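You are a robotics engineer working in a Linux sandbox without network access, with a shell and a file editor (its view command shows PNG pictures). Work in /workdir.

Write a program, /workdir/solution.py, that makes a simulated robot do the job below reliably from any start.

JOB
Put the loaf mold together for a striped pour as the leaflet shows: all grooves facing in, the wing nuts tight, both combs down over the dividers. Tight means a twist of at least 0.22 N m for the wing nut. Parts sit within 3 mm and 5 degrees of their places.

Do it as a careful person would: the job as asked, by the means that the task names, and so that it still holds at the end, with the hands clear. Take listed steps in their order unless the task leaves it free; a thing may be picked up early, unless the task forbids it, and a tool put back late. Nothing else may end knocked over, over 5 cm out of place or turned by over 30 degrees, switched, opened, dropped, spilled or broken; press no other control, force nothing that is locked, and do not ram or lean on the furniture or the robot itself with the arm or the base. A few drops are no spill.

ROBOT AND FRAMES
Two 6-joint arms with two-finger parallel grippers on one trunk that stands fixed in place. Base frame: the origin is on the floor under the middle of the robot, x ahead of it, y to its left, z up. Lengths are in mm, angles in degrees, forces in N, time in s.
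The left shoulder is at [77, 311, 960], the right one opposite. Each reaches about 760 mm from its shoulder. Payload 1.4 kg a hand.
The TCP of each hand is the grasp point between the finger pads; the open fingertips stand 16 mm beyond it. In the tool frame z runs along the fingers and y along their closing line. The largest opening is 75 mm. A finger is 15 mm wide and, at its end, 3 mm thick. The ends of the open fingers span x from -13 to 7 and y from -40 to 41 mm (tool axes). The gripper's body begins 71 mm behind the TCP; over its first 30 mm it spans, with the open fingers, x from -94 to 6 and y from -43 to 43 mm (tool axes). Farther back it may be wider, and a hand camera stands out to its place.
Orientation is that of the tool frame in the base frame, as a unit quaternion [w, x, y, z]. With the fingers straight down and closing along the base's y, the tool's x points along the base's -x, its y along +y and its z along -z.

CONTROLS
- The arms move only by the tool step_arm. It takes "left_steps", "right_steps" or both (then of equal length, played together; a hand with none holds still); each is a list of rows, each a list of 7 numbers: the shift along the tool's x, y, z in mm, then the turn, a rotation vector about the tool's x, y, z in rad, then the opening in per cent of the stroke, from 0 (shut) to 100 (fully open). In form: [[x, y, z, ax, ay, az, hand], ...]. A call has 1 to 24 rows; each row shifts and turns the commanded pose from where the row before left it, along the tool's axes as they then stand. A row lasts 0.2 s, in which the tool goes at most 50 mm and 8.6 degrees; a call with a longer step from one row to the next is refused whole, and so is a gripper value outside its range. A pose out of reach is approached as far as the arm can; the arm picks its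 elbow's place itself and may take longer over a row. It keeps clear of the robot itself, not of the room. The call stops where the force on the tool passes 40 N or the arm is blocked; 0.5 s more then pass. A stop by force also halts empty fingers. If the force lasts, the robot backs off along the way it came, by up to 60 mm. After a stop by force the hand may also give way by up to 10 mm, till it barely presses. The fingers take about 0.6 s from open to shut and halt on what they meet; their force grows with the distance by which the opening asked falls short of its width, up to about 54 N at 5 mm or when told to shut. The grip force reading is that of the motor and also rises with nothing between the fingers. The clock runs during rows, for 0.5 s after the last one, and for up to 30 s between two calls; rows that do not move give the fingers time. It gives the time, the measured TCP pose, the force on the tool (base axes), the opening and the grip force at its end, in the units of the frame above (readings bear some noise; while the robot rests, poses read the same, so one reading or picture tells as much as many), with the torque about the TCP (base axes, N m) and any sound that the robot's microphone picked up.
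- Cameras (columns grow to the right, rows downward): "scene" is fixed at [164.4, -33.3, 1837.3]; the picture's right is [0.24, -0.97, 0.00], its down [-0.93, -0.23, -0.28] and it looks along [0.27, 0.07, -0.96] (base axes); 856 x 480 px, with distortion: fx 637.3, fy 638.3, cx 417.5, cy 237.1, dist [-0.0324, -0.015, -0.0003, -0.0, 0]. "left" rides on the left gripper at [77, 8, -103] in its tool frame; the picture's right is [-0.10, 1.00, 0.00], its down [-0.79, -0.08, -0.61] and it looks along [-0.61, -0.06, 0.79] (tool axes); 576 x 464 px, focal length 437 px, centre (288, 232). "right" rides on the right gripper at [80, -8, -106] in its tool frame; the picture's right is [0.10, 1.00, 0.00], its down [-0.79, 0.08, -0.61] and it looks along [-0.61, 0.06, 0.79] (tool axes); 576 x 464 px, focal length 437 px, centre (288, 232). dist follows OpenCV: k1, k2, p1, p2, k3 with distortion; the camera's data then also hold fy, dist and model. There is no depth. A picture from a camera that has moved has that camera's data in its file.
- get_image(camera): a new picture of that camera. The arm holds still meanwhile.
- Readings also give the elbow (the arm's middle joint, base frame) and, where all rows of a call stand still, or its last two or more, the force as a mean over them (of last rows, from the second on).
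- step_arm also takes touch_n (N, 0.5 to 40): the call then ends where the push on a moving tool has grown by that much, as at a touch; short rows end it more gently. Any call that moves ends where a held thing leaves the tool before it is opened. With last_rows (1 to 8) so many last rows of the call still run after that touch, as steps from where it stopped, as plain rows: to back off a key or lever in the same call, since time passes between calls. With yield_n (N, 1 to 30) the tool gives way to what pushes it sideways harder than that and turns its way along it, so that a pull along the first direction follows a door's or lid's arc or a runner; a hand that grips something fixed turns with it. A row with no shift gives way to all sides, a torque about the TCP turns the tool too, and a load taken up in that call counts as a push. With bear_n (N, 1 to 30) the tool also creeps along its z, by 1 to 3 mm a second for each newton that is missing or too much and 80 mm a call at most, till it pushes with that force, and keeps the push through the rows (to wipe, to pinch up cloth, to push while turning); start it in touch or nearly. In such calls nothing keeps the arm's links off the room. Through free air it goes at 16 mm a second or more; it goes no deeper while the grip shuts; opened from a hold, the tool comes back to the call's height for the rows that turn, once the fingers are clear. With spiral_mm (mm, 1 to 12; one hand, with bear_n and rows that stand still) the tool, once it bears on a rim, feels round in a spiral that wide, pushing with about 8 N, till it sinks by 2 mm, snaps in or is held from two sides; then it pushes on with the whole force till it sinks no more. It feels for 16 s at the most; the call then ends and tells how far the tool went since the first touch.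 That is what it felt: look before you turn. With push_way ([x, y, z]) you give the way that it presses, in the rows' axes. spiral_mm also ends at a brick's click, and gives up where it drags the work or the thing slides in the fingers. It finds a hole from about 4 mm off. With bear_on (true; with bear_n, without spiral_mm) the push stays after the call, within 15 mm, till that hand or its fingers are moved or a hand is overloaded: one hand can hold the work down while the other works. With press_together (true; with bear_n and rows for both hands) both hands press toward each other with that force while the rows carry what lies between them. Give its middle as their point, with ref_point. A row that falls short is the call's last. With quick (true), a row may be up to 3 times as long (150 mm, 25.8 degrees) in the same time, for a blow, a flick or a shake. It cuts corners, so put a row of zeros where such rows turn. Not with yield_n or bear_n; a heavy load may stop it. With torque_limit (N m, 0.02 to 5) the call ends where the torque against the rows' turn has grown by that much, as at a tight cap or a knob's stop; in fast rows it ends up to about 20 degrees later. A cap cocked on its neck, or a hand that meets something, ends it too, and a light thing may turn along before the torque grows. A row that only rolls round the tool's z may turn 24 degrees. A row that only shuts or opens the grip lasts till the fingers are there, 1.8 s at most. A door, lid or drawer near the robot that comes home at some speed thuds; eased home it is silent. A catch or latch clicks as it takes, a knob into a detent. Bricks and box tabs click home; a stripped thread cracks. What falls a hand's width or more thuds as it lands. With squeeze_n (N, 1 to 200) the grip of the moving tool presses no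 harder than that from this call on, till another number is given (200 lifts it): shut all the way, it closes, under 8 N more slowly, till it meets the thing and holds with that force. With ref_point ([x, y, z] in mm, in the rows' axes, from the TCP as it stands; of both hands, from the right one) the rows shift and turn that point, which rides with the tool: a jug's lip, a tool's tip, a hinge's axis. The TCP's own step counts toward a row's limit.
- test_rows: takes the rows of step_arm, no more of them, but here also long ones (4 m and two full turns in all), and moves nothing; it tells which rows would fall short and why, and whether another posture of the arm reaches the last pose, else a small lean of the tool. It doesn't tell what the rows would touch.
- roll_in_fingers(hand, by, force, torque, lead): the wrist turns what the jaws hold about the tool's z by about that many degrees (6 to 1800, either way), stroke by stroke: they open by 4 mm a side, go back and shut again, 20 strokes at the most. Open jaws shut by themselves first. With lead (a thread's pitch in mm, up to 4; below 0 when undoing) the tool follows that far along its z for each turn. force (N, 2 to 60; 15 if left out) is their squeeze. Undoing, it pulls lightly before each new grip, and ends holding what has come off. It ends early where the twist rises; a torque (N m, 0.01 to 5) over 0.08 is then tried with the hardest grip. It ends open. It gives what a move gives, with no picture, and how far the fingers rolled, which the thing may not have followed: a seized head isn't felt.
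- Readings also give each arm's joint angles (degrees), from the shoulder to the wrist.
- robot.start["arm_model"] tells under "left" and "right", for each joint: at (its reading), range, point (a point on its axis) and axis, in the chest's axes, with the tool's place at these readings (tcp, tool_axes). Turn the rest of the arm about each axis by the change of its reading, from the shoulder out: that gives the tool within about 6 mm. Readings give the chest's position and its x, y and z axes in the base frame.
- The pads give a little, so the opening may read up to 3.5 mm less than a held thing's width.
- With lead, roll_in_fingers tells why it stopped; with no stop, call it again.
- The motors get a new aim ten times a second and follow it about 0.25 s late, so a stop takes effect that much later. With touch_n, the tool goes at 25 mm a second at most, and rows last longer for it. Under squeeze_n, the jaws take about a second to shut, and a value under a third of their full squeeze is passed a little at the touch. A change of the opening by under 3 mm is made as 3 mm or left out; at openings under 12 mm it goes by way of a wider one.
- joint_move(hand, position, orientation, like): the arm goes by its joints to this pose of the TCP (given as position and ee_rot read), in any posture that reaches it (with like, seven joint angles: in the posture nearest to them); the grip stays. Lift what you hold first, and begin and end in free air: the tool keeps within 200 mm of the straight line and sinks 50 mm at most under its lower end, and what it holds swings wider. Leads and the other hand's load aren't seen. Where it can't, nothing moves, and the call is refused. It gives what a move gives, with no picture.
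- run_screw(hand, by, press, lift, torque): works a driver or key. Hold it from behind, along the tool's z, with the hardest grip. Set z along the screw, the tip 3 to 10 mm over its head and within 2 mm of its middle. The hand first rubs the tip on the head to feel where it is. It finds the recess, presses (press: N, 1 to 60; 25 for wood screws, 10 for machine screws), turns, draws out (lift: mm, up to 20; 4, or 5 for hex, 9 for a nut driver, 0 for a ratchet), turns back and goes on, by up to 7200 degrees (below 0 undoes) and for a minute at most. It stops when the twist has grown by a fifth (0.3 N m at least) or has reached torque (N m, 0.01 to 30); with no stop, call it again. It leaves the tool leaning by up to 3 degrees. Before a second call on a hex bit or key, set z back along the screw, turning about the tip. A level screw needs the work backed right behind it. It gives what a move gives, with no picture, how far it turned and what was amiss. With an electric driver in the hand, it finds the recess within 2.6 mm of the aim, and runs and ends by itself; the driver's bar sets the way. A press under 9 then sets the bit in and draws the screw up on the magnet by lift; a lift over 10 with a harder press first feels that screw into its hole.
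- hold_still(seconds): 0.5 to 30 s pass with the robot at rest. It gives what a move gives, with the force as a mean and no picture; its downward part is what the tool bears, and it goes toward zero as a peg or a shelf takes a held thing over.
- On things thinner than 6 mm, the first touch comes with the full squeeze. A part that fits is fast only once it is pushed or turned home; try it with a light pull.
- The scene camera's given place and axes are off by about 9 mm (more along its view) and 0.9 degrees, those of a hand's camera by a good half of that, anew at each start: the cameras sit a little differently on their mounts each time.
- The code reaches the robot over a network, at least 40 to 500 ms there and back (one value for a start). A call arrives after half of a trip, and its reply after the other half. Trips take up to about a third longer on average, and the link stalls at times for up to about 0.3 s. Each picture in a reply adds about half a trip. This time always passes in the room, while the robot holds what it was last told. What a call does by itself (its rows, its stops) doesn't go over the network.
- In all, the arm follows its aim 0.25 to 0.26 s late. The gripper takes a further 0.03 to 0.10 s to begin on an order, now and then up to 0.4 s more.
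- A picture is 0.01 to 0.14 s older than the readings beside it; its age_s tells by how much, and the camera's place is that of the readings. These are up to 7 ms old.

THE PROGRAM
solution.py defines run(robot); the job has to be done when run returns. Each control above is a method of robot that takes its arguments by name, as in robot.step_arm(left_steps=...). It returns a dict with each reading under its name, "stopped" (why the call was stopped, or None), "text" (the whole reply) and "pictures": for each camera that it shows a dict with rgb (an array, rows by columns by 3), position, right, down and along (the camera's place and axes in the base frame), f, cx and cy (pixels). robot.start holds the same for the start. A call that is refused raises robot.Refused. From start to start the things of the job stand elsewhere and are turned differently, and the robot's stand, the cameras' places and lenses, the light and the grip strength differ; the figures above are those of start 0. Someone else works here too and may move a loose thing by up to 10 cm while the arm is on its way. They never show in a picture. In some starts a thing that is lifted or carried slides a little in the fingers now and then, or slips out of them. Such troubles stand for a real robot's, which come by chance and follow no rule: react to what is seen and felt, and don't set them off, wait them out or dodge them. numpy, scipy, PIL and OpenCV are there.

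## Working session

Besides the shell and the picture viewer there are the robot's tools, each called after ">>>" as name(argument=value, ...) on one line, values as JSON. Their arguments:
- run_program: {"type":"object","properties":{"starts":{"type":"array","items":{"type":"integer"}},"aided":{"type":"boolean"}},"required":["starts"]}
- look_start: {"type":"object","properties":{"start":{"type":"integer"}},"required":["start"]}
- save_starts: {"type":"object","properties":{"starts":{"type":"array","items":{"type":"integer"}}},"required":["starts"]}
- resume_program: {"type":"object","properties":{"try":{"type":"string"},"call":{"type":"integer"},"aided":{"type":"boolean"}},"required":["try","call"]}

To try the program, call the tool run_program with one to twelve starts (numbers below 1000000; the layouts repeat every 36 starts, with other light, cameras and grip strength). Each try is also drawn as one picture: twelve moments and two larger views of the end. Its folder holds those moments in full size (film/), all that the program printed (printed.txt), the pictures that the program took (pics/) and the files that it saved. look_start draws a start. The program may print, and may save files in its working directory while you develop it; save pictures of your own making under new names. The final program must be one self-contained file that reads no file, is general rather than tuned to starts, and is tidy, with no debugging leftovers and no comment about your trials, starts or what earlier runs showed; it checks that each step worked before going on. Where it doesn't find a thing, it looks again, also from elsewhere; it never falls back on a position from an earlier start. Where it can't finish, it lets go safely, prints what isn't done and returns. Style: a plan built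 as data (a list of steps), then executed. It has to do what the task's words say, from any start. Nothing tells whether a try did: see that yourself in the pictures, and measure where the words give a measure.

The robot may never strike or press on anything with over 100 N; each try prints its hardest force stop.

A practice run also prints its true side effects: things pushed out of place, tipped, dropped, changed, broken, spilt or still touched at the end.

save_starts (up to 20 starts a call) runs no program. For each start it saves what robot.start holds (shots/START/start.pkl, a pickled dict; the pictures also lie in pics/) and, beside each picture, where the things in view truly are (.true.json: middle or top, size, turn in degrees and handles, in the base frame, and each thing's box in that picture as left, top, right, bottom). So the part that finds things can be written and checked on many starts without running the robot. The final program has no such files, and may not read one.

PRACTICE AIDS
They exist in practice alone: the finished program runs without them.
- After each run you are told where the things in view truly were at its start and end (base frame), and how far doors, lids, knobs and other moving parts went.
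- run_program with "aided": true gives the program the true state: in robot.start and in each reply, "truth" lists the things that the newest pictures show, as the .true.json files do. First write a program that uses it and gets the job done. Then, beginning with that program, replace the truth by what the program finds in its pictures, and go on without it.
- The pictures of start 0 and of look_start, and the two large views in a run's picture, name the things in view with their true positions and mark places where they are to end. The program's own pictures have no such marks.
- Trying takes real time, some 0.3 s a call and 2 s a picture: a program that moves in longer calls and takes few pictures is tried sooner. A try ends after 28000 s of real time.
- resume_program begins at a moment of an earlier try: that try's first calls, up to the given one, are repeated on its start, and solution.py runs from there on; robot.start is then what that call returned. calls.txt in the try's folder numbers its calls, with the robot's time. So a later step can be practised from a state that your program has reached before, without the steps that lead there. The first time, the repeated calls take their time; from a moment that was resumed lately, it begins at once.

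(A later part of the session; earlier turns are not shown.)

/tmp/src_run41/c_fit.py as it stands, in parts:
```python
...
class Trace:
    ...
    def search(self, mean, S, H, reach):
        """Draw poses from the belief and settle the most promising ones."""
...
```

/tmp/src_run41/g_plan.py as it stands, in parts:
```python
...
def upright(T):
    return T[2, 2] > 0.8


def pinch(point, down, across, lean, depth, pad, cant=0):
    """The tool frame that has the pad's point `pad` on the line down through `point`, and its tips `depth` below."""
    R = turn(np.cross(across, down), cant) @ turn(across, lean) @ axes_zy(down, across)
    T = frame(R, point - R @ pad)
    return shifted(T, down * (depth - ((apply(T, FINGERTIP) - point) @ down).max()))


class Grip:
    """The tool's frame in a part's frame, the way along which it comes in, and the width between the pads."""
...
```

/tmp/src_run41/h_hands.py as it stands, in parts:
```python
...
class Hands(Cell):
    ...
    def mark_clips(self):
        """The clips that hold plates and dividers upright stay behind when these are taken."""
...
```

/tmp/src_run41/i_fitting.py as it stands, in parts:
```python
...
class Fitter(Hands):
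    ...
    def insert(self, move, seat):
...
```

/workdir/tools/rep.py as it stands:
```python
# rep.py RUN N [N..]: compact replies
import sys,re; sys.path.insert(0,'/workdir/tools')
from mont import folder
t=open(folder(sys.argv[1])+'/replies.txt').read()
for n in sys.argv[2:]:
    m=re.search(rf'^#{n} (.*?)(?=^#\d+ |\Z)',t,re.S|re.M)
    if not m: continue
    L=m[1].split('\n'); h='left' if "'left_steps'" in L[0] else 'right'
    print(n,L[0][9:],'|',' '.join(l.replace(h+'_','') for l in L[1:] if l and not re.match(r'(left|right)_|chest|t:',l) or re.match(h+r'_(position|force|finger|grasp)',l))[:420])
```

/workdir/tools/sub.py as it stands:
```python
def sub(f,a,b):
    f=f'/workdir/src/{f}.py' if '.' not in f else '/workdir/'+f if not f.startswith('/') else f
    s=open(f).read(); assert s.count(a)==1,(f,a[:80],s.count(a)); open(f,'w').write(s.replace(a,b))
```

```bash
cd /workdir; python tools/rep.py 41_253 355 595 517 164 61 | cut -c1-420; python tools/rep.py 41_227 166 207 225 | cut -c1-420; sed -n 1,93p src/f_cell.py
```

```text
355 {'right_steps': 2, 'touch_n': 7} | position: [339.4, -535.3, 755.4] force: [-1.2, -0.1, 4.1] finger_gap: 48.3 grasp_force: 0.0 right joints allow a turn about the tool's z of: [40.0, -200.0]
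595 {'right_steps': 2, 'touch_n': 7} | position: [363.8, -541.3, 756.1] force: [-1.4, 0.6, 1.9] finger_gap: 47.5 grasp_force: 0.0 right joints allow a turn about the tool's z of: [30.0, -200.0]
517 {'right_steps': 2, 'touch_n': 7} | position: [411.7, -538.1, 757.1] force: [-2.5, 0.2, 4.1] finger_gap: 48.3 grasp_force: 0.0 right joints allow a turn about the tool's z of: [20.0, -210.0]
164 {'right_steps': 2, 'touch_n': 7} | position: [277.4, -186.9, 758.9] force: [-0.3, 1.4, 5.1] finger_gap: 47.9 grasp_force: 0.1 right joints allow a turn about the tool's z of: [80.0, -30.0]
61 {'right_steps': 2, 'touch_n': 7} | position: [327.4, -149.0, 759.5] force: [-1.2, 0.0, 4.9] finger_gap: 47.9 grasp_force: 0.0 right joints allow a turn about the tool's z of: [240.0, 0.0]
166 {'right_steps': 2, 'touch_n': 7} | position: [445.1, -419.8, 757.4] force: [-3.0, 1.0, 4.3] finger_gap: 47.6 grasp_force: 0.3 right joints allow a turn about the tool's z of: [210.0, -30.0]
207 {'right_steps': 1, 'touch_n': 7} | position: [443.9, -423.6, 763.0] force: [0.1, 0.2, -0.3] finger_gap: 48.2 grasp_force: 0.1 right joints allow a turn about the tool's z of: [210.0, -30.0]
225 {'right_steps': 2, 'touch_n': 7} | position: [445.7, -427.2, 757.5] force: [-2.0, 1.6, 3.2] finger_gap: 47.8 grasp_force: 0.1 right joints allow a turn about the tool's z of: [210.0, -30.0]


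# ---------------------------------------------------------------- moving and looking

class Trouble(Exception):
    """A step did not go as planned."""


class NoWay(Trouble):
    """No clear route was found."""


def read_frame(reply, hand):
    w, x, y, z = reply[hand + '_ee_rot']
    return frame(Rotation.from_quat([x, y, z, w]).as_matrix(), reply[hand + '_position'])


def read_joints(reply, hand):
    q = inverse(hand, read_frame(reply, hand))
    return np.delete(reply[hand + '_joint angles'], 2) if q is None else q


def aim_after(stop, aims, measured):
    """The commanded pose once a call has stopped: after a touch it stays on its row's line."""
    row = re.search(r"row (\d+).*row's line", stop)
    if not row:
        return measured
    before, aim = aims[int(row[1]) - 1:int(row[1]) + 1]
    way = (aim - before)[:3, 3] + 1e-6 * Z
    return shifted(aim, way * ((measured - aim)[:3, 3] @ way) / (way @ way))


def scene_view(picture):
    return View(picture, Thing('camera', camera_frame(picture)), colour_cast(picture['rgb']))


class Arm:
    """One arm: where it is, where it was told to be, and what it holds."""

    DEAD_BAND = np.array([0.2, 0.33, 0.22, 0.18, 0.22, 0.2])
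    DROOP = np.array([0, 0.7, 0.7, 0.7, 0.7, 0])

    def __init__(self, hand, start, belief):
        self.hand, self.held, self.grip, self.hulls, self.fixes, self.tries = hand, None, None, {}, 0, 0
        self.tool = belief.add(Tool(hand, read_joints(start, hand)), np.diag(Tool.SPREAD ** 2))
        picture = start['pictures'][hand]
        self.camera = belief.add(Thing('camera', inv(read_frame(start, hand)) @ camera_frame(picture), self.tool), spread(6, 0.3))
        self.casts, self.lens = [colour_cast(picture['rgb'])], Lens(picture, None)
        self.aim, self.opening, self.gap, self.squeeze = read_frame(start, hand), STROKE, start[hand + '_finger_gap'], 0.0

    @property
    def T(self):
        return self.tool.T

    @property
    def q(self):
        return self.tool.q

    @property
    def load(self):
        return None if self.held is None else (self.held.shape, self.held.local)

    @property
    def taken(self):
        """The move that took the held part, with the grip as it has turned out."""
        return Move(0.0, self, self.held, Grip(inv(self.held.local), self.grip.way, self.grip.width), self.held.T)

    def hull(self, gap):
        if round(gap) not in self.hulls:
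            self.hulls[round(gap)] = gripper_shape(round(gap), self.camera.local[:3, 3]).hull
        return self.hulls[round(gap)]

    def boxes(self, q=None, gap=None):
        q = self.q if q is None else q
        T = self.tool.place(q)
        rows = [links(self.hand, q), placed(self.hull(gap or self.gap), T)]
        return np.vstack(rows + ([placed(self.held.shape.hull, T @ self.held.local)] if self.held else []))

    def droop(self, q):
        """By how much the joints hang behind their aim under the load in the hand."""
        T, points, axes = chain(self.hand, q)
        return self.DROOP * self.tool.load * 0.00981 * (np.cross(T[:3, 3] - points, Z) * axes).sum(1)


class Cell:
    """The robot, and what it knows of the table."""

    def __init__(self, robot):
        self.robot, self.belief, self.things = robot, Belief(), []
        self.arms = {hand: Arm(hand, robot.start, self.belief) for hand in SIDE}
        self.reply, self.view, self.table, self.rng = robot.start, None, Table(), np.random.default_rng(0)
        self.fixtures, self.clues, self.leaflet, self.unseen, self.unknown = [], [], NO_BOXES, NO_BOXES, NO_BOXES
        self.site, self.watched, self.surveyed = None, False, False
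```

```bash
cd /workdir; cat tools/rep.py; grep -m1 -A3 "^355\|^\[355\|^### 355" runs/041_start253/replies.txt | cut -c1-600; grep -n "FINGER_SLABS\b" src/b_shapes.py | head; sed -n '/^FINGER_SLABS/,/^def gripper_shape/p' src/b_shapes.py; sed -n '/^def gripper_shape/,$p' src/b_shapes.py | head -30
```

```text
# rep.py RUN N [N..]: compact replies
import sys,re; sys.path.insert(0,'/workdir/tools')
from mont import folder
t=open(folder(sys.argv[1])+'/replies.txt').read()
for n in sys.argv[2:]:
    m=re.search(rf'^#{n} (.*?)(?=^#\d+ |\Z)',t,re.S|re.M)
    if not m: continue
    L=m[1].split('\n'); h='left' if "'left_steps'" in L[0] else 'right'
    print(n,L[0][9:],'|',' '.join(l.replace(h+'_','') for l in L[1:] if l and not re.match(r'(left|right)_|chest|t:',l) or re.match(h+r'_(position|force|finger|grasp)',l))[:420])
157:FINGER_SLABS = [(14.5, 10, 8, 3.2), (10, 4, 14, 4.3), (4, -4, 21, 5.7), (-4, -14, 30, 7.4), (-14, -22, 37, 10.5),
173:        for hi, lo, back, thick in FINGER_SLABS:
181:    for fingers in np.split(gripper.hull[:2 * len(FINGER_SLABS)], 2):
FINGER_SLABS = [(14.5, 10, 8, 3.2), (10, 4, 14, 4.3), (4, -4, 21, 5.7), (-4, -14, 30, 7.4), (-14, -22, 37, 10.5),
                (-22, -30, 45, 13.8), (-30, -38, 56, 17), (-38, -48, 74, 21), (-48, -71, 94, 26)]
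FINGER_REACH = np.array([5.1, 9, 17, 28, 40, 50, 59, 69, 80])
HAND_BOXES = [([-94, -50, -101], [10, 50, -62]), ([-84, -40, -205], [-6, 40, -101])]


def gripper_shape(gap, camera=None):
def gripper_shape(gap, camera=None):
    """Both fingers and the palm in the tool frame; with the camera's place, also the camera and its arm."""
    boxes, edges, normals = [], [], []
    for s in BOTH:
        A, B, C = (np.array(line) * [1, s, 1] + s * gap / 2 * Y for line in (FINGER_OUTER, FINGER_BACK, FINGER_INNER))
        edges += [[A[0], C[0]], [C[0], B[0]], C[:2], C[1:]]
        normals += [[X, Z], [-s * Y, Z], [X, -s * Y], [X, -s * Y]]
        for k in range(len(A) - 1):
            edges += [A[k:k + 2], B[k:k + 2]]
            normals += [[X, s * unit(np.cross(X, A[k + 1] - A[k]))], [-s * Y, unit(np.cross(Y, B[k + 1] - B[k]))]]
        for hi, lo, back, thick in FINGER_SLABS:
            inner, outer = s * gap / 2, s * (gap / 2 + thick)
            boxes.append([[-back, min(inner, outer), lo], [7.5, max(inner, outer), hi]])
    boxes += HAND_BOXES
    if camera is not None:
        boxes += [[camera + [-18, -18, -30], camera + [20, 18, 8]], [[-6, -18, -160], [camera[0], 18, -112]]]
    gripper = Shape('dark', boxes, edges, normals)
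    gripper.hull = gripper.boxes.copy()
    for fingers in np.split(gripper.hull[:2 * len(FINGER_SLABS)], 2):
        fingers[:, 0, 0], fingers[0, 1, 2] = -FINGER_REACH, TIP
    return gripper
```

```bash
cd /workdir; cat > exp/s_tips2.py <<'E'
import glob,re,numpy as np,sys
from scipy.spatial.transform import Rotation
rows=[]
num=lambda s:np.array(s.replace(',',' ').split(),float)
for f in sorted(glob.glob('runs/03[245]_*/notes.txt')+glob.glob('runs/04[1-9]_*/notes.txt')):
    L=[l for l in open(f) if 'votes' not in l and 'follow' not in l]; t=open(f.replace('notes','replies')).read()
    for i,l in enumerate(L):
        m=re.search(r'\[(\d+)\] TAKE nut (\w+) \[([^\]]*)\] lean (\d+) \[([^\]]*)\] (\S+)',l)
        if not m or float(m.group(6))!=35 or num(m.group(5))[2]<-0.8: continue
        blk=L[i+1:i+6]
        g=re.search(r'\[(\d+)\]\s+at grip \[([^\]]*)\]',blk[0]); s=re.search(r'shut p\[([^\]]*)\].*?F\[([^\]]*)\].*?gap (\S+) g (\S+)',blk[1])
        if not g or not s: continue
        h=re.search(r'in hand \[([^\]]*)\]',blk[3])
        k=t.index(f'#{g.group(1)} '); r=t[k:k+3000]; hand=m.group(2)
        w,x,y,z=num(re.search(hand+r'_ee_rot: \[([^\]]*)\]',r)[1]); R=Rotation.from_quat([x,y,z,w]).as_matrix()
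        F=num(re.search(hand+r'_force: \[([^\]]*)\]',r)[1]); at=num(g.group(2))[:3]
        way=num(m.group(5))
        rows.append((np.sign(R[2,0])*int(m.group(4)),(R@at)[2],F[2],bool(h),abs(way[0]),num(h.group(1))[1]*np.sign(way[1]) if h else np.nan,num(h.group(1))[2] if h else np.nan))
A=np.array(rows,float)
for rolled in (0,1):
  print('rolled',rolled)
  for a,b in ((-55,-37),(-37,-29),(-29,-23),(-23,-10),(-10,10),(10,22),(22,29),(29,37),(37,55)):
    m=(A[:,0]>=a)&(A[:,0]<b)&((A[:,4]>0.15)==rolled)
    if m.any(): print(a,b,'n',m.sum(),'fail',int((1-A[m,3]).sum()),'height over plan',np.quantile(A[m,1],[.1,.5,.9]).round(1),'F',np.median(A[m,2]),'in hand y,z',np.nanmedian(A[m,5]).round(1),np.nanmedian(A[m,6]).round(1))
E
python exp/s_tips2.py; grep -n "^FINGER_OUTER\|^FINGER_BACK\|^FINGER_INNER\|^TIP\|TIP =" src/*.py
```

```text
rolled 0
-55 -37 n 11 fail 1 height over plan [-0.8 -0.4  0.3] F 1.4 in hand y,z -0.0 1.0
-37 -29 n 8 fail 0 height over plan [-0.8 -0.3  1. ] F 2.65 in hand y,z -0.1 0.6
-29 -23 n 9 fail 0 height over plan [-1.  -0.9  0.2] F 2.2 in hand y,z -0.2 -0.1
-23 -10 n 18 fail 1 height over plan [-0.9 -0.4  0.2] F 2.8499999999999996 in hand y,z -0.1 -0.4
-10 10 n 2 fail 0 height over plan [0.1 0.2 0.3] F 3.6500000000000004 in hand y,z 0.7 -0.6
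10 22 n 24 fail 1 height over plan [0.2 1.1 2.1] F 3.85 in hand y,z 3.2 0.1
22 29 n 4 fail 0 height over plan [0.4 1.6 2.2] F 3.45 in hand y,z 3.9 0.7
29 37 n 3 fail 1 height over plan [3.2 3.6 7.5] F 5.0 in hand y,z 5.8 0.3
rolled 1
-55 -37 n 19 fail 0 height over plan [-0.3  0.4  1.1] F 3.1 in hand y,z 0.4 1.1
-37 -29 n 33 fail 3 height over plan [-0.6  0.   0.6] F 3.5 in hand y,z 0.3 0.4
-29 -23 n 53 fail 2 height over plan [-0.8 -0.2  0.6] F 3.4 in hand y,z 0.0 0.3
-23 -10 n 12 fail 0 height over plan [-0.5 -0.   0.5] F 3.5 in hand y,z 0.2 -0.2
10 22 n 21 fail 11 height over plan [1.  2.2 3. ] F 3.2 in hand y,z 3.4 0.4
22 29 n 4 fail 3 height over plan [2.2 2.7 3.4] F 1.5 in hand y,z 3.8 0.3
29 37 n 3 fail 1 height over plan [1.2 1.8 2.1] F 4.5 in hand y,z 2.5 1.0
src/b_shapes.py:149:STROKE, TIP = 75.0, 15.6
src/b_shapes.py:151:FINGER_OUTER = [(6.7, 2.2, 13.4), (6.7, 3.05, 10), (6.8, 4.2, 3), (6.9, 5.55, -5), (7.0, 7.1, -14), (7.2, 11.05, -24),
src/b_shapes.py:153:FINGER_BACK = [(-5.1, 0, 13.4), (-8.0, 0, 10), (-12.7, 0, 5), (-18.25, 0.1, -1), (-23.3, 0.4, -7), (-28.4, 0.7, -13),
src/b_shapes.py:155:FINGER_INNER = [(6.7, 0, 13.4), (6.9, 0.35, -5), (7.3, 2.2, -35)]
src/g_plan.py:31:FINGERTIP = np.array([[6.7, 0, TIP], [-4.5, 0, TIP], [-9.0, 0, 10.0]])
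```

```bash
cd /workdir; cat > exp/s_block.py <<'E'
import glob,re,numpy as np,sys
from scipy.spatial.transform import Rotation
num=lambda s:np.array(s.replace(',',' ').split(),float)
tab={}
for f in sorted(glob.glob('runs/03[245]_*/notes.txt')+glob.glob('runs/04[1-9]_*/notes.txt')):
    L=[l for l in open(f) if 'votes' not in l and 'follow' not in l]; t=open(f.replace('notes','replies')).read()
    for i,l in enumerate(L):
        m=re.search(r'\[(\d+)\] TAKE (\w+) (\w+) \[([^\]]*)\] lean (\d+) \[([^\]]*)\] (\S+)',l)
        if not m: continue
        g=re.search(r'\[(\d+)\]\s+(blocked|at grip)(.*)',L[i+1])
        if not g: continue
        k=t.index(f'#{g.group(1)} '); r=t[k:k+3000]; hand=m.group(3)
        w,x,y,z=num(re.search(hand+r'_ee_rot: \[([^\]]*)\]',r)[1]); R=Rotation.from_quat([x,y,z,w]).as_matrix()
        lean=round(np.degrees(np.arcsin(R[2,0])))
        if g[2]=='blocked': print(f.split('/')[1],m[1],m[2],m[7],m[6],'lean',lean,g[3][:40])
        if m[2]=='nut':
            key=(m[7],'up' if num(m[6])[2]<-0.8 else 'lie','+' if lean>9 else '-' if lean<-9 else '0')
            e=tab.setdefault(key,[0,0,0]); e[0]+=1; e[1]+=g[2]=='blocked'; e[2]+=g[2]!='blocked' and 'in hand' not in ''.join(L[i+2:i+5])
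for k in sorted(tab): print(k,tab[k])
E
python exp/s_block.py
```

```text
032_start120 100 nut 35.0 -0.27  0.96 -0.01 lean 28  -2.5 [ 2.1   0.37 -3.37  0.39  0.44  0.
032_start122 108 nut 35.0 0.01 1.   0.02 lean 35  -2.5 [ 1.31 -0.54 -4.86 -0.06  0.19 -0.
032_start124 201 nut 35.0 0.09 0.99 0.05 lean -53  -2.5 [-2.46  0.81 -3.41  0.07  0.3  -0.
034_start135 119 nut 35.0 -0.27  0.96  0.01 lean 20  -2.5 [ 1.23 -2.46 -2.67  0.88  0.07  0.
034_start135 135 nut 35.0 -0.27  0.96  0.01 lean 20  -2.5 [ 2.02  0.29 -3.7  -0.09  0.33  0.
034_start135 196 nut 35.0 -0.28 -0.96 -0.01 lean 31  -2.5 [ 2.57  0.88 -2.71 -0.22  0.65 -0.
034_start135 212 nut 35.0 -0.26 -0.97  0.04 lean 27  -2.5 [ 0.79  1.37 -2.64 -0.41  0.29 -0.
035_start189 92 nut 35.0 -0.   -1.    0.09 lean 33  -2.5 [ 2.1   1.73 -2.42 -0.84  0.45 -0.
041_start222 225 nut 35.0  0.01 -1.    0.02 lean 17  -2.5 [ 0.44 -0.41 -3.11 -0.18  0.02 -0.
041_start230 102 nut 35.0 0.01 1.   0.04 lean 42  -2.5 [ 3.73 -1.14 -5.78 -0.24  0.34 -0.
041_start232 106 nut 35.0 0.02 1.   0.02 lean 22  -2.5 [ 3.94 -0.99 -6.84 -0.07  0.51 -0.
041_start234 94 nut 35.0 0.01 1.   0.01 lean 16  -2.5 [ 2.42 -0.58 -8.07 -0.29  0.7   0.
041_start234 208 nut 35.0  0.28 -0.96  0.02 lean 41  -2.5 [ 2.8  -0.49 -1.86 -0.01  0.68 -0.
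('11.5', 'lie', '+') [13, 0, 0]
('11.5', 'lie', '-') [81, 0, 2]
('11.5', 'lie', '0') [90, 0, 1]
('34.0', 'lie', '+') [3, 0, 1]
('34.0', 'lie', '-') [3, 0, 0]
('35.0', 'lie', '+') [71, 12, 17]
('35.0', 'lie', '-') [164, 1, 7]
('35.0', 'lie', '0') [2, 0, 0]
('35.0', 'up', '+') [12, 0, 0]
('35.0', 'up', '-') [99, 0, 0]
('35.0', 'up', '0') [87, 0, 0]
('9.0', 'lie', '-') [2, 0, 2]
```

```bash
cd /workdir; head -12 src/a_kin.py; python - <<'E'
import sys; sys.path.insert(0,'tools')
from sub import sub
sub('g_plan','''    found = [Grip(pinch(np.array(point), way, flip * across, lean, depth, pad, cant), way, width, cost + (lean / 35) ** 2)
             for point, way, across, depth, pad, cant, width, cost in holds for lean in (ROUGH_LEANS if rough else LEANS) for flip in BOTH]
''','''    found = []
    for (point, way, across, depth, pad, cant, width, cost), lean in product(holds, ROUGH_LEANS if rough else LEANS):
        if width == WING_SPAN and lean > 8 and not upright(T):
            depth, pad, cost = depth - HEEL * math.sin(math.radians(lean)), pad - HEEL * X, cost + HEEL_COST
        found += [Grip(pinch(np.array(point), way, flip * across, lean, depth, pad, cant), way, width, cost + (lean / 35) ** 2) for flip in BOTH]
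''')
sub('g_plan','''NUT_PAD = np.array([0.8, 0, 9])
''','''NUT_PAD = np.array([0.8, 0, 9])
# Leaning back, the fingers meet the floor this far behind their tips, and a lying nut's low wing has to be near there.
HEEL, HEEL_COST = 7.5, 2.0
''')
sub('z_job','''        around = lost[0].middle if lost else None
''','''        around, known = lost[0].middle if lost else None, list(self.things)
''')
sub('z_job','''            self.mark_clips()

    def relocate''','''            self.mark_clips()
        for new, old in product(self.things, lost):
            if new not in known and new.kind == old.kind:
                new.failures = max(1, old.failures)

    def relocate''')
sub('z_job','ATTEMPTS = 10','ATTEMPTS = 15')
E
grep -n "product" src/*.py | head; cat exp/j1.py
```

```text
import math
import re
import numpy as np
import cv2
from scipy.sparse.csgraph import dijkstra
from scipy.spatial.distance import cdist
from scipy.spatial.transform import Rotation

# ---------------------------------------------------------------- frames

X, Y, Z = np.eye(3)

src/g_plan.py:117:    for (point, way, across, depth, pad, cant, width, cost), lean in product(holds, ROUGH_LEANS if rough else LEANS):
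src/z_job.py:154:        for new, old in product(self.things, lost):
FROM=None; STOP=None; FIRST=None
def run(robot):
    t0=time.process_time()
    if FROM: job,first=restore(robot,*FROM)
    else: job=Job(Spy(robot)); CELL[:]=[job]; first=0
    for index,(name,action,*arguments) in list(enumerate(PLAN))[FIRST or first or 0:STOP]:
        TAG[0]=name; ckpt(job,index); note('STEP',index,name,'cpu',round(time.process_time()-t0))
        trouble=job.attempt(action,*arguments)
        if index==0: note('REPORT',report(job,start_no()))
        if trouble:
            print('STOPPED at',name,trouble); note('STOPPED',name,trouble); return
    note('DONE')
```

```bash
cd /workdir; sed -i 's/^import re$/import re\nfrom itertools import product/' src/a_kin.py; python tools/mk.py final; python tools/lint.py; python tools/mk.py j1 "STOP=2" "HEEL_COST=-3"
```

```text
unused [('run', 3053)]
undefined []
3062 lines; longest 160 ; >140: 32
```

>>> run_program(starts=[253,227,234,230,232,181,135,127])

```text
start 253: the program ran to its end; ended at 653 s after 299 calls; force stops 0; side effects: none; picture: runs/042_start253/film.png
truly, at the start (base frame, mm): mold base middle [458.0, -57.0, 789.0], turned -85.0 degrees; long wall middle [451.0, 415.0, 780.0], turned 51.0 degrees; grooved end plate middle [496.0, 195.0, 783.0], turned -90.0 degrees; long wall middle [431.0, 268.0, 783.0], turned 0.0 degrees; grooved end plate middle [366.0, 195.0, 783.0], turned -90.0 degrees; divider middle [465.0, -269.0, 790.0], turned 0.0 degrees; divider middle [465.0, -309.0, 790.0], turned 0.0 degrees; divider middle [465.0, -349.0, 790.0], turned 0.0 degrees; spacer comb middle [480.0, -406.0, 767.0], turned -90.0 degrees; spacer comb middle [480.0, -451.0, 767.0],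 turned -90.0 degrees; wing nut middle [421.0, -237.0, 747.0], turned -103.0 degrees; wing nut middle [362.0, -494.0, 747.0], turned 170.0 degrees; wing nut middle [324.0, -156.0, 747.0], turned 45.0 degrees; wing nut middle [265.0, -442.0, 747.0], turned 136.0 degrees; mold divider board middle [440.0, -366.0, 754.0], turned -90.0 degrees; mold wall board middle [431.0, 240.0, 750.0], turned -90.0 degrees
truly, at the end (base frame, mm): mold base middle [458.0, -57.0, 789.0], turned -85.0 degrees; long wall middle [451.0, 415.0, 780.0], turned 51.0 degrees; grooved end plate middle [496.0, 195.0, 783.0], turned -90.0 degrees; long wall middle [431.0, 268.0, 783.0], turned 0.0 degrees; grooved end plate middle [366.0, 195.0, 783.0], turned -90.0 degrees; divider middle [465.0, -269.0, 790.0], turned 0.0 degrees; divider middle [465.0, -309.0, 790.0], turned 0.0 degrees; divider middle [465.0, -349.0, 790.0], turned 0.0 degrees; spacer comb middle [480.0, -406.0, 767.0], turned -90.0 degrees; spacer comb middle [480.0, -451.0, 767.0], turned -90.0 degrees; wing nut middle [421.0, -237.0, 747.0], turned -103.0 degrees; mold divider board middle [440.0, -366.0, 754.0], turned -90.0 degrees; loaf mold leaflet middle [723.0, -53.0, 873.0], turned -83.0 degrees; mold wall board middle [431.0, 240.0, 750.0], turned -90.0 degrees

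start 227: the program ran to its end; ended at 473 s after 240 calls; force stops 0; side effects: none; picture: runs/042_start227/film.png
truly, at the start (base frame, mm): mold base middle [560.0, 113.0, 789.0], turned -90.0 degrees; long wall middle [515.0, 584.0, 780.0], turned 29.0 degrees; grooved end plate middle [592.0, 398.0, 783.0], turned -82.0 degrees; long wall middle [480.0, 443.0, 783.0], turned -6.0 degrees; grooved end plate middle [463.0, 379.0, 783.0], turned -82.0 degrees; divider middle [556.0, -113.0, 790.0], turned 0.0 degrees; divider middle [556.0, -153.0, 790.0], turned 0.0 degrees; divider middle [556.0, -193.0, 790.0], turned 0.0 degrees; spacer comb middle [571.0, -250.0, 767.0], turned -90.0 degrees; spacer comb middle [571.0, -295.0, 767.0], turned -90.0 degrees; wing nut middle [357.0, -344.0, 747.0], turned 51.0 degrees; wing nut middle [410.0, 67.0, 747.0], turned -104.0 degrees; wing nut middle [556.0, -363.0, 747.0], turned 77.0 degrees; mold wall board middle [521.0, 433.0, 750.0], turned -82.0 degrees; mold divider board middle [531.0, -210.0, 754.0], turned -90.0 degrees
truly, at the end (base frame, mm): mold base middle [560.0, 113.0, 789.0], turned -90.0 degrees; long wall middle [515.0, 584.0, 780.0], turned 29.0 degrees; grooved end plate middle [592.0, 398.0, 783.0], turned -82.0 degrees; long wall middle [480.0, 443.0, 783.0], turned -6.0 degrees; grooved end plate middle [463.0, 379.0, 783.0], turned -82.0 degrees; divider middle [556.0, -113.0, 790.0], turned 0.0 degrees; divider middle [556.0, -153.0, 790.0], turned 0.0 degrees; divider middle [556.0, -193.0, 790.0], turned 0.0 degrees; spacer comb middle [571.0, -250.0, 767.0], turned -90.0 degrees; spacer comb middle [571.0, -295.0, 767.0], turned -90.0 degrees; wing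 nut middle [423.0, -365.0, 749.0], turned 23.0 degrees; wing nut middle [439.0, -295.0, 757.0], turned 44.0 degrees; wing nut middle [461.0, -437.0, 749.0], turned 75.0 degrees; wing nut middle [564.0, 337.0, 757.0], turned -154.0 degrees; mold wall board middle [521.0, 433.0, 750.0], turned -82.0 degrees; mold divider board middle [531.0, -210.0, 754.0], turned -90.0 degrees

start 234: the program ran to its end; ended at 733 s after 358 calls; force stops 0; side effects: none; picture: runs/042_start234/film.png
truly, at the start (base frame, mm): mold base middle [521.0, -70.0, 789.0], turned -97.0 degrees; long wall middle [519.0, 411.0, 775.0], turned 179.0 degrees; grooved end plate middle [546.0, 195.0, 783.0], turned -90.0 degrees; long wall middle [475.0, 261.0, 783.0], turned -9.0 degrees; grooved end plate middle [416.0, 195.0, 783.0], turned -90.0 degrees; divider middle [490.0, -264.0, 790.0], turned 3.0 degrees; divider middle [493.0, -303.0, 790.0], turned 3.0 degrees; divider middle [495.0, -343.0, 790.0], turned 3.0 degrees; spacer comb middle [513.0, -399.0, 767.0], turned -87.0 degrees; spacer comb middle [515.0, -444.0, 767.0], turned -87.0 degrees; wing nut middle [335.0, -366.0, 755.0], turned -22.0 degrees; wing nut middle [404.0, -497.0, 747.0], turned -12.0 degrees; wing nut middle [327.0, -480.0, 747.0], turned 96.0 degrees; wing nut middle [334.0, -182.0, 747.0], turned 137.0 degrees; mold divider board middle [471.0, -361.0, 754.0], turned -87.0 degrees; mold wall board middle [481.0, 240.0, 750.0], turned -90.0 degrees
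truly, at the end (base frame, mm): mold base middle [521.0, -70.0, 789.0], turned -97.0 degrees; long wall middle [519.0, 411.0, 775.0], turned 179.0 degrees; grooved end plate middle [546.0, 195.0, 783.0], turned -90.0 degrees; grooved end plate middle [416.0, 195.0, 783.0], turned -90.0 degrees; divider middle [491.0, -263.0, 790.0], turned 3.0 degrees; divider middle [493.0, -303.0, 790.0], turned 3.0 degrees; divider middle [496.0, -343.0, 790.0], turned 3.0 degrees; spacer comb middle [519.0, -423.0, 752.0], turned 88.0 degrees; wing nut middle [492.0, -532.0, 749.0], turned -95.0 degrees; wing nut middle [382.0, -401.0, 757.0], turned 41.0 degrees; wing nut middle [447.0, -516.0, 749.0], turned 81.0 degrees; wing nut middle [397.0, -444.0, 757.0], turned 44.0 degrees; mold divider board middle [472.0, -361.0, 754.0], turned -87.0 degrees; mold wall board middle [481.0, 240.0, 750.0], turned -90.0 degrees

start 230: the program ran to its end; ended at 449 s after 230 calls; force stops 0; side effects: none; picture: runs/042_start230/film.png
truly, at the start (base frame, mm): mold base middle [570.0, -5.0, 789.0], turned -76.0 degrees; long wall middle [484.0, 442.0, 775.0], turned 5.0 degrees; grooved end plate middle [596.0, 245.0, 783.0], turned -90.0 degrees; long wall middle [540.0, 293.0, 783.0], turned 173.0 degrees; grooved end plate middle [466.0, 245.0, 783.0], turned -90.0 degrees; divider middle [556.0, -213.0, 790.0], turned 0.0 degrees; divider middle [556.0, -253.0, 790.0], turned 0.0 degrees; divider middle [556.0, -293.0, 790.0], turned 0.0 degrees; spacer comb middle [571.0, -350.0, 767.0], turned -90.0 degrees; spacer comb middle [571.0, -395.0, 767.0], turned -90.0 degrees; wing nut middle [428.0, 85.0, 747.0], turned 81.0 degrees; wing nut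 middle [373.0, -20.0, 747.0], turned 167.0 degrees; wing nut middle [565.0, -463.0, 747.0], turned -91.0 degrees; wing nut middle [448.0, -417.0, 755.0], turned -70.0 degrees; mold divider board middle [531.0, -310.0, 754.0], turned -90.0 degrees; mold wall board middle [531.0, 290.0, 750.0], turned -90.0 degrees
truly, at the end (base frame, mm): mold base middle [570.0, -5.0, 789.0], turned -76.0 degrees; long wall middle [484.0, 442.0, 775.0], turned 5.0 degrees; grooved end plate middle [596.0, 245.0, 783.0], turned -90.0 degrees; long wall middle [540.0, 293.0, 783.0], turned 173.0 degrees; grooved end plate middle [466.0, 245.0, 783.0], turned -90.0 degrees; divider middle [556.0, -213.0, 790.0], turned 0.0 degrees; divider middle [556.0, -253.0, 790.0], turned 0.0 degrees; divider middle [556.0, -293.0, 790.0], turned 0.0 degrees; spacer comb middle [571.0, -350.0, 767.0], turned -90.0 degrees; spacer comb middle [571.0, -395.0, 767.0], turned -90.0 degrees; wing nut middle [424.0, -348.0, 757.0], turned 18.0 degrees; wing nut middle [535.0, -488.0, 749.0], turned 79.0 degrees; wing nut middle [480.0, -492.0, 749.0], turned -10.0 degrees; wing nut middle [470.0, -393.0, 757.0], turned 100.0 degrees; mold divider board middle [531.0, -310.0, 754.0], turned -90.0 degrees; mold wall board middle [531.0, 290.0, 750.0], turned -90.0 degrees

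start 232: the program ran to its end; ended at 360 s after 164 calls; force stops 0; side effects: none; picture: runs/042_start232/film.png
truly, at the start (base frame, mm): mold base middle [400.0, 50.0, 789.0], turned -80.0 degrees; long wall middle [363.0, 263.0, 783.0], turned 5.0 degrees; grooved end plate middle [497.0, 310.0, 783.0], turned -85.0 degrees; long wall middle [394.0, 378.0, 783.0], turned 13.0 degrees; grooved end plate middle [367.0, 299.0, 783.0], turned -85.0 degrees; divider middle [431.0, -164.0, 790.0], turned -1.0 degrees; divider middle [430.0, -204.0, 790.0], turned -1.0 degrees; divider middle [429.0, -244.0, 790.0], turned -1.0 degrees; spacer comb middle [443.0, -301.0, 767.0], turned -91.0 degrees; spacer comb middle [442.0, -346.0, 767.0], turned -91.0 degrees; wing nut middle [316.0, -289.0, 755.0], turned -42.0 degrees; wing nut middle [373.0, -426.0, 747.0], turned -151.0 degrees; wing nut middle [270.0, -420.0, 747.0], turned 42.0 degrees; wing nut middle [516.0, -428.0, 747.0], turned 12.0 degrees; mold divider board middle [404.0, -260.0, 754.0], turned -91.0 degrees; mold wall board middle [428.0, 349.0, 750.0], turned -85.0 degrees
truly, at the end (base frame, mm): mold base middle [400.0, 50.0, 789.0], turned -80.0 degrees; long wall middle [363.0, 263.0, 783.0], turned 5.0 degrees; grooved end plate middle [497.0, 310.0, 783.0], turned -85.0 degrees; long wall middle [394.0, 378.0, 783.0], turned 13.0 degrees; grooved end plate middle [367.0, 299.0, 783.0], turned -85.0 degrees; divider middle [431.0, -164.0, 790.0], turned -1.0 degrees; divider middle [430.0, -204.0, 790.0], turned -1.0 degrees; divider middle [429.0, -244.0, 790.0], turned -1.0 degrees; spacer comb middle [443.0, -301.0, 767.0], turned -91.0 degrees;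 spacer comb middle [442.0, -346.0, 767.0], turned -91.0 degrees; wing nut middle [308.0, -495.0, 749.0], turned -55.0 degrees; wing nut middle [310.0, -329.0, 757.0], turned 174.0 degrees; wing nut middle [425.0, -425.0, 749.0], turned 107.0 degrees; wing nut middle [367.0, -448.0, 749.0], turned -31.0 degrees; mold divider board middle [404.0, -260.0, 754.0], turned -91.0 degrees; mold wall board middle [428.0, 349.0, 750.0], turned -85.0 degrees

start 181: the program ran to its end; ended at 725 s after 351 calls; force stops 0; side effects: none; picture: runs/042_start181/film.png
truly, at the start (base frame, mm): mold base middle [458.0, -57.0, 789.0], turned -85.0 degrees; long wall middle [451.0, 415.0, 780.0], turned 51.0 degrees; grooved end plate middle [496.0, 195.0, 783.0], turned -90.0 degrees; long wall middle [431.0, 268.0, 783.0], turned 0.0 degrees; grooved end plate middle [366.0, 195.0, 783.0], turned -90.0 degrees; divider middle [465.0, -269.0, 790.0], turned 0.0 degrees; divider middle [465.0, -309.0, 790.0], turned 0.0 degrees; divider middle [465.0, -349.0, 790.0], turned 0.0 degrees; spacer comb middle [480.0, -406.0, 767.0], turned -90.0 degrees; spacer comb middle [480.0, -451.0, 767.0], turned -90.0 degrees; wing nut middle [421.0, -237.0, 747.0], turned -103.0 degrees; wing nut middle [362.0, -494.0, 747.0], turned 170.0 degrees; wing nut middle [324.0, -156.0, 747.0], turned 45.0 degrees; wing nut middle [265.0, -442.0, 747.0], turned 136.0 degrees; mold divider board middle [440.0, -366.0, 754.0], turned -90.0 degrees; mold wall board middle [431.0, 240.0, 750.0], turned -90.0 degrees
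truly, at the end (base frame, mm): mold base middle [458.0, -57.0, 789.0], turned -85.0 degrees; long wall middle [451.0, 415.0, 780.0], turned 51.0 degrees; grooved end plate middle [496.0, 195.0, 783.0], turned -90.0 degrees; long wall middle [431.0, 268.0, 783.0], turned 0.0 degrees; grooved end plate middle [366.0, 195.0, 783.0], turned -90.0 degrees; divider middle [465.0, -269.0, 790.0], turned 0.0 degrees; divider middle [465.0, -309.0, 790.0], turned 0.0 degrees; divider middle [465.0, -349.0, 790.0], turned 0.0 degrees; spacer comb middle [480.0, -406.0, 767.0], turned -90.0 degrees; spacer comb middle [480.0, -451.0, 767.0], turned -90.0 degrees; wing nut middle [421.0, -236.0, 747.0], turned -103.0 degrees; mold divider board middle [440.0, -365.0, 754.0], turned -90.0 degrees; mold wall board middle [431.0, 240.0, 750.0], turned -90.0 degrees; loaf mold leaflet middle [723.0, -53.0, 873.0], turned -83.0 degrees

start 135: the program ran to its end; ended at 469 s after 295 calls; force stops 0; side effects: none; picture: runs/042_start135/film.png
truly, at the start (base frame, mm): mold base middle [464.0, 43.0, 789.0], turned 94.0 degrees; long wall middle [454.0, 530.0, 780.0], turned -57.0 degrees; grooved end plate middle [493.0, 310.0, 783.0], turned -86.0 degrees; long wall middle [423.0, 378.0, 783.0], turned 4.0 degrees; grooved end plate middle [363.0, 301.0, 783.0], turned -86.0 degrees; divider middle [456.0, -163.0, 790.0], turned 0.0 degrees; divider middle [456.0, -203.0, 790.0], turned 0.0 degrees; divider middle [456.0, -243.0, 790.0], turned 0.0 degrees; spacer comb middle [471.0, -300.0, 767.0], turned -90.0 degrees; spacer comb middle [471.0, -345.0, 767.0], turned -90.0 degrees; wing nut middle [257.0, 67.0, 747.0], turned 55.0 degrees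; wing nut middle [338.0, -108.0, 747.0], turned 70.0 degrees; wing nut middle [265.0, -321.0, 747.0], turned 115.0 degrees; wing nut middle [263.0, -411.0, 747.0], turned -115.0 degrees; mold divider board middle [431.0, -260.0, 754.0], turned -90.0 degrees; mold wall board middle [425.0, 351.0, 750.0], turned -86.0 degrees
truly, at the end (base frame, mm): mold base middle [464.0, 43.0, 789.0], turned 94.0 degrees; long wall middle [454.0, 530.0, 780.0], turned -57.0 degrees; grooved end plate middle [493.0, 310.0, 783.0], turned -86.0 degrees; long wall middle [423.0, 378.0, 783.0], turned 4.0 degrees; grooved end plate middle [363.0, 301.0, 783.0], turned -86.0 degrees; divider middle [456.0, -243.0, 790.0], turned 0.0 degrees; spacer comb middle [471.0, -300.0, 767.0], turned -90.0 degrees; spacer comb middle [471.0, -345.0, 767.0], turned -90.0 degrees; wing nut middle [343.0, -440.0, 749.0], turned 0.0 degrees; wing nut middle [478.0, -413.0, 749.0], turned 17.0 degrees; wing nut middle [436.0, -471.0, 749.0], turned 51.0 degrees; mold divider board middle [431.0, -260.0, 754.0], turned -90.0 degrees; mold wall board middle [425.0, 351.0, 750.0], turned -86.0 degrees

start 127: the program ran to its end; ended at 464 s after 251 calls; force stops 0; side effects: none; picture: runs/042_start127/film.png
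truly, at the start (base frame, mm): mold base middle [530.0, 30.0, 789.0], turned -91.0 degrees; long wall middle [426.0, 449.0, 783.0], turned -161.0 degrees; grooved end plate middle [546.0, 295.0, 783.0], turned -90.0 degrees; long wall middle [481.0, 368.0, 783.0], turned 0.0 degrees; grooved end plate middle [416.0, 295.0, 783.0], turned -90.0 degrees; divider middle [506.0, -163.0, 790.0], turned 0.0 degrees; divider middle [506.0, -203.0, 790.0], turned 0.0 degrees; divider middle [506.0, -243.0, 790.0], turned 0.0 degrees; spacer comb middle [521.0, -300.0, 767.0], turned -90.0 degrees; spacer comb middle [521.0, -345.0, 767.0], turned -90.0 degrees; wing nut middle [366.0, -372.0, 755.0], turned 0.0 degrees; wing nut middle [302.0, -248.0, 747.0], turned 79.0 degrees; wing nut middle [493.0, -398.0, 747.0], turned 139.0 degrees; mold wall board middle [481.0, 340.0, 750.0], turned -90.0 degrees; mold divider board middle [481.0, -260.0, 754.0], turned -90.0 degrees
truly, at the end (base frame, mm): mold base middle [530.0, 30.0, 789.0], turned -91.0 degrees; long wall middle [426.0, 449.0, 783.0], turned -161.0 degrees; grooved end plate middle [546.0, 295.0, 783.0], turned -90.0 degrees; long wall middle [481.0, 368.0, 783.0], turned 0.0 degrees; grooved end plate middle [416.0, 295.0, 783.0], turned -90.0 degrees; divider middle [506.0, -163.0, 790.0], turned 0.0 degrees; divider middle [506.0, -203.0, 790.0], turned 0.0 degrees; divider middle [505.0, -243.0, 790.0], turned 0.0 degrees; spacer comb middle [520.0, -300.0, 767.0], turned -90.0 degrees; spacer comb middle [520.0, -345.0, 767.0], turned -90.0 degrees; wing nut middle [371.0, -423.0, 749.0], turned 131.0 degrees; wing nut middle [365.0, -357.0, 757.0], turned -73.0 degrees; wing nut middle [324.0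, -417.0, 749.0], turned 117.0 degrees; wing nut middle [514.0, -447.0, 749.0], turned 153.0 degrees; mold divider board middle [480.0, -260.0, 754.0], turned -90.0 degrees; mold wall board middle [481.0, 340.0, 750.0], turned -90.0 degrees
```

```bash
cd /workdir; sed -i "s#sorted(glob.glob('runs/03\[245\]_\*/notes.txt')+glob.glob('runs/04\[1-9\]_\*/notes.txt'))#sorted(glob.glob(f'runs/{sys.argv[1]}_*/notes.txt'))#" exp/s_tips.py exp/s_tips2.py exp/s_block.py; python exp/s_tips2.py 042; python exp/s_block.py 042; grep -H TROUBLE runs/042_*/notes.txt | cut -c10-; tools/m 42_234 50 360 | grep -E "TAKE|PUT|TROUBLE|found|SWEEP|DRAW|follow|blocked" | cut -c1-130
```

```text
rolled 0
-55 -37 n 2 fail 0 height over plan [-0.7 -0.6 -0.5] F 2.45 in hand y,z -0.3 1.2
-37 -29 n 1 fail 0 height over plan [-0.7 -0.7 -0.7] F 4.6 in hand y,z 2.0 0.9
-29 -23 n 2 fail 0 height over plan [0.4 0.5 0.6] F 0.30000000000000004 in hand y,z 0.9 -0.3
-23 -10 n 2 fail 0 height over plan [-0.   0.1  0.2] F 3.0500000000000003 in hand y,z -0.0 -1.0
10 22 n 9 fail 0 height over plan [-1.8 -0.7  1.6] F 2.9 in hand y,z 0.8 0.8
22 29 n 4 fail 1 height over plan [-1.8 -0.7  1.7] F 3.15 in hand y,z -0.5 0.6
29 37 n 1 fail 1 height over plan [2. 2. 2.] F 3.6 in hand y,z nan nan
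37 55 n 2 fail 1 height over plan [1.8 2.8 3.7] F 5.5 in hand y,z 2.0 0.6
rolled 1
-55 -37 n 2 fail 0 height over plan [0.1 0.2 0.4] F 3.65 in hand y,z 0.1 0.6
-37 -29 n 1 fail 1 height over plan [-0.1 -0.1 -0.1] F 4.4 in hand y,z nan nan
-29 -23 n 2 fail 0 height over plan [-0.4 -0.3 -0.1] F 3.6999999999999997 in hand y,z -0.2 0.2
10 22 n 1 fail 0 height over plan [-0. -0. -0.] F 5.0 in hand y,z 1.5 -0.6
22 29 n 6 fail 3 height over plan [-0.8 -0.3  0.4] F 2.2 in hand y,z 1.7 -0.5
29 37 n 11 fail 4 height over plan [-1.7 -1.5  0.8] F 2.0 in hand y,z 0.3 -0.8
37 55 n 2 fail 1 height over plan [-0.8  2.1  4.9] F 3.2 in hand y,z -0.4 -0.4
042_start230 138 nut 35.0 0.01 1.   0.02 lean -17  -2.5 [-2.7  -0.23 -6.93  0.1  -0.02  0.
042_start253 208 nut 35.0 -0.03  0.87  0.5  lean 39  -2.5 [ 2.28  1.56 -2.65 -0.09  0.19 -0.
('11.5', 'lie', '-') [10, 0, 0]
('11.5', 'lie', '0') [8, 0, 0]
('35.0', 'lie', '+') [37, 1, 11]
('35.0', 'lie', '-') [13, 1, 1]
start127/notes.txt:[72] TROUBLE missed the grip on a nut
start127/notes.txt:[82] TROUBLE lost sight of a nut
start127/notes.txt:[177] TROUBLE lost sight of a nut
start135/notes.txt:[112] TROUBLE lost sight of a nut
start135/notes.txt:[240] TROUBLE lost sight of a nut
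start181/notes.txt:[95] TROUBLE lost sight of a nut
start181/notes.txt:[142] TROUBLE missed the grip on a nut
start181/notes.txt:[150] TROUBLE lost sight of a nut
start181/notes.txt:[210] TROUBLE lost sight of a nut
start181/notes.txt:[276] TROUBLE missed the grip on a nut
start181/notes.txt:[309] TROUBLE lost sight of a nut
start181/notes.txt:[325] TROUBLE lost sight of a nut
start181/notes.txt:[342] TROUBLE lost sight of a nut
start230/notes.txt:[89] TROUBLE missed the grip on a nut
start230/notes.txt:[100] TROUBLE lost sight of a nut
start230/notes.txt:[121] TROUBLE missed the grip on a nut
start230/notes.txt:[129] TROUBLE lost sight of a nut
start230/notes.txt:[149] TROUBLE the hand is blocked at a nut
start230/notes.txt:[165] TROUBLE missed the grip on a nut
start230/notes.txt:[175] TROUBLE lost sight of a nut
start234/notes.txt:[128] TROUBLE missed the grip on a nut
start234/notes.txt:[141] TROUBLE a straight move leads out of reach
start234/notes.txt:[207] TROUBLE missed the grip on a nut
start234/notes.txt:[288] TROUBLE missed the grip on a nut
start234/notes.txt:[338] TROUBLE missed the grip on a nut
start234/notes.txt:[346] TROUBLE lost sight of a nut
start253/notes.txt:[93] TROUBLE lost sight of a nut
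start253/notes.txt:[162] TROUBLE lost sight of a nut
start253/notes.txt:[178] TROUBLE lost sight of a nut
start253/notes.txt:[217] TROUBLE the hand is blocked at a nut
start253/notes.txt:[272] TROUBLE lost sight of a nut
start253/notes.txt:[289] TROUBLE lost sight of a nut
[50] TAKE nut right [ 326.28 -477.75 747.71] lean 20 [ 0.02 -1. 0.09] 35.0
[63] PUT nut [ 457.49 -516.98 740. ]
[72] TAKE nut right [ 408.09 -496.36 747.6 ] lean 17 [-0.02 -1. 0.02] 35.0
[84] PUT nut [ 391.08 -412.02 755.65]
[93] TAKE nut right [ 392.59 -423.75 754.75] lean 14 [ 0.01 -0.86 0.51] 35.0
[105] PUT nut [ 382.4 -436.16 755.65]
[114] TAKE nut right [ 381.34 -444.9 755.91] lean 28 [-0.28 -0.96 0.01] 35.0
[128] TROUBLE missed the grip on a nut
[132] TAKE nut right [ 380.13 -445.69 755.13] lean 20 [-0.27 -0.96 0.03] 35.0
[135] follow nut 0.28 False
[135] follow nut 0.67 [ 6.46 0.14 -14.42 -0.82 25.59 -0.65]
[137] follow nut 0.77 [ -1.24 0.87 -0.09 4.83 5.9 -16.1 ]
[141] TROUBLE a straight move leads out of reach
[145] TAKE nut right [ 387.5 -429.95 754.51] lean 14 [ 0.24 -0.97 -0. ] 11.5
[161] PUT nut [ 403.77 -431.21 755.65]
[170] TAKE nut right [ 402.78 -441.51 755.02] lean 28 [ 0.28 -0.96 -0.02] 35.0
[182] PUT nut [ 387.21 -401.78 748. ]
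[191] TAKE nut left [ 335.44 -179.85 747.83] lean 30 [-0.01 -1. 0.09] 35.0
[207] TROUBLE missed the grip on a nut
[214] found comb [ 521.47 -420.18 751.55] -177 0.0 0.99 95 0
[214] found comb [ 513. -369.71 752.42] -176 0.02 0.99 93 3
[223] found nut [ 346.73 -185.79 740.03] 69 -0.48 0.91 49 7
[228] found nut [ 339.66 -365.48 763.52] 162 0.02 0.95 32 5
[230] TAKE nut right [ 346.7 -186.8 746.3] lean 0 [-0. -0.86 0.51] 11.5
[242] PUT nut [ 413.27 -437.11 755.65]
[251] TAKE nut right [ 410.65 -447.61 755.37] lean 36 [ 0.28 -0.96 -0.02] 35.0
[263] PUT nut [ 401.73 -445.23 748. ]
[272] TAKE nut right [ 340.56 -365.94 747.56] lean 23 [ 0.3 0.95 -0. ] 35.0
[279] follow nut 0.72 [-1.03 -0.62 2.33 3.65 -3.21 -8.49]
[288] TROUBLE missed the grip on a nut
[302] found nut [ 340.29 -384.68 754.49] 104 -0.01 0.93 63 2
[305] TAKE nut right [ 339.77 -384.51 755.85] lean 7 [-0.27 -0.96 0.01] 11.5
[317] PUT nut [ 491.96 -519.31 747.65]
[326] TAKE nut right [ 495.08 -510.94 747.09] lean 24 [-0.28 -0.96 -0. ] 35.0
[338] TROUBLE missed the grip on a nut
[342] TAKE nut right [ 494.97 -510.53 747.5 ] lean 20 [-0.28 -0.96 -0.02] 35.0
[345] follow nut 0.25 False
[345] follow nut 0.49 False
[346] TROUBLE lost sight of a nut
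[352] found nut [ 494.5 -530. 749.47] 85 0.99 0.98 29 4/workdir/exp/s_tips2.py:24: RuntimeWarning: All-NaN slice encountered
  if m.any(): print(a,b,'n',m.sum(),'fail',int((1-A[m,3]).sum()),'height over plan',np.quantile(A[m,1],[.1,.5,.9]).round(1),'F',np.median(A[m,2]),'in hand y,z',np.nanmedian(A[m,5]).round(1),np.nanmedian(A[m,6]).round(1))
```

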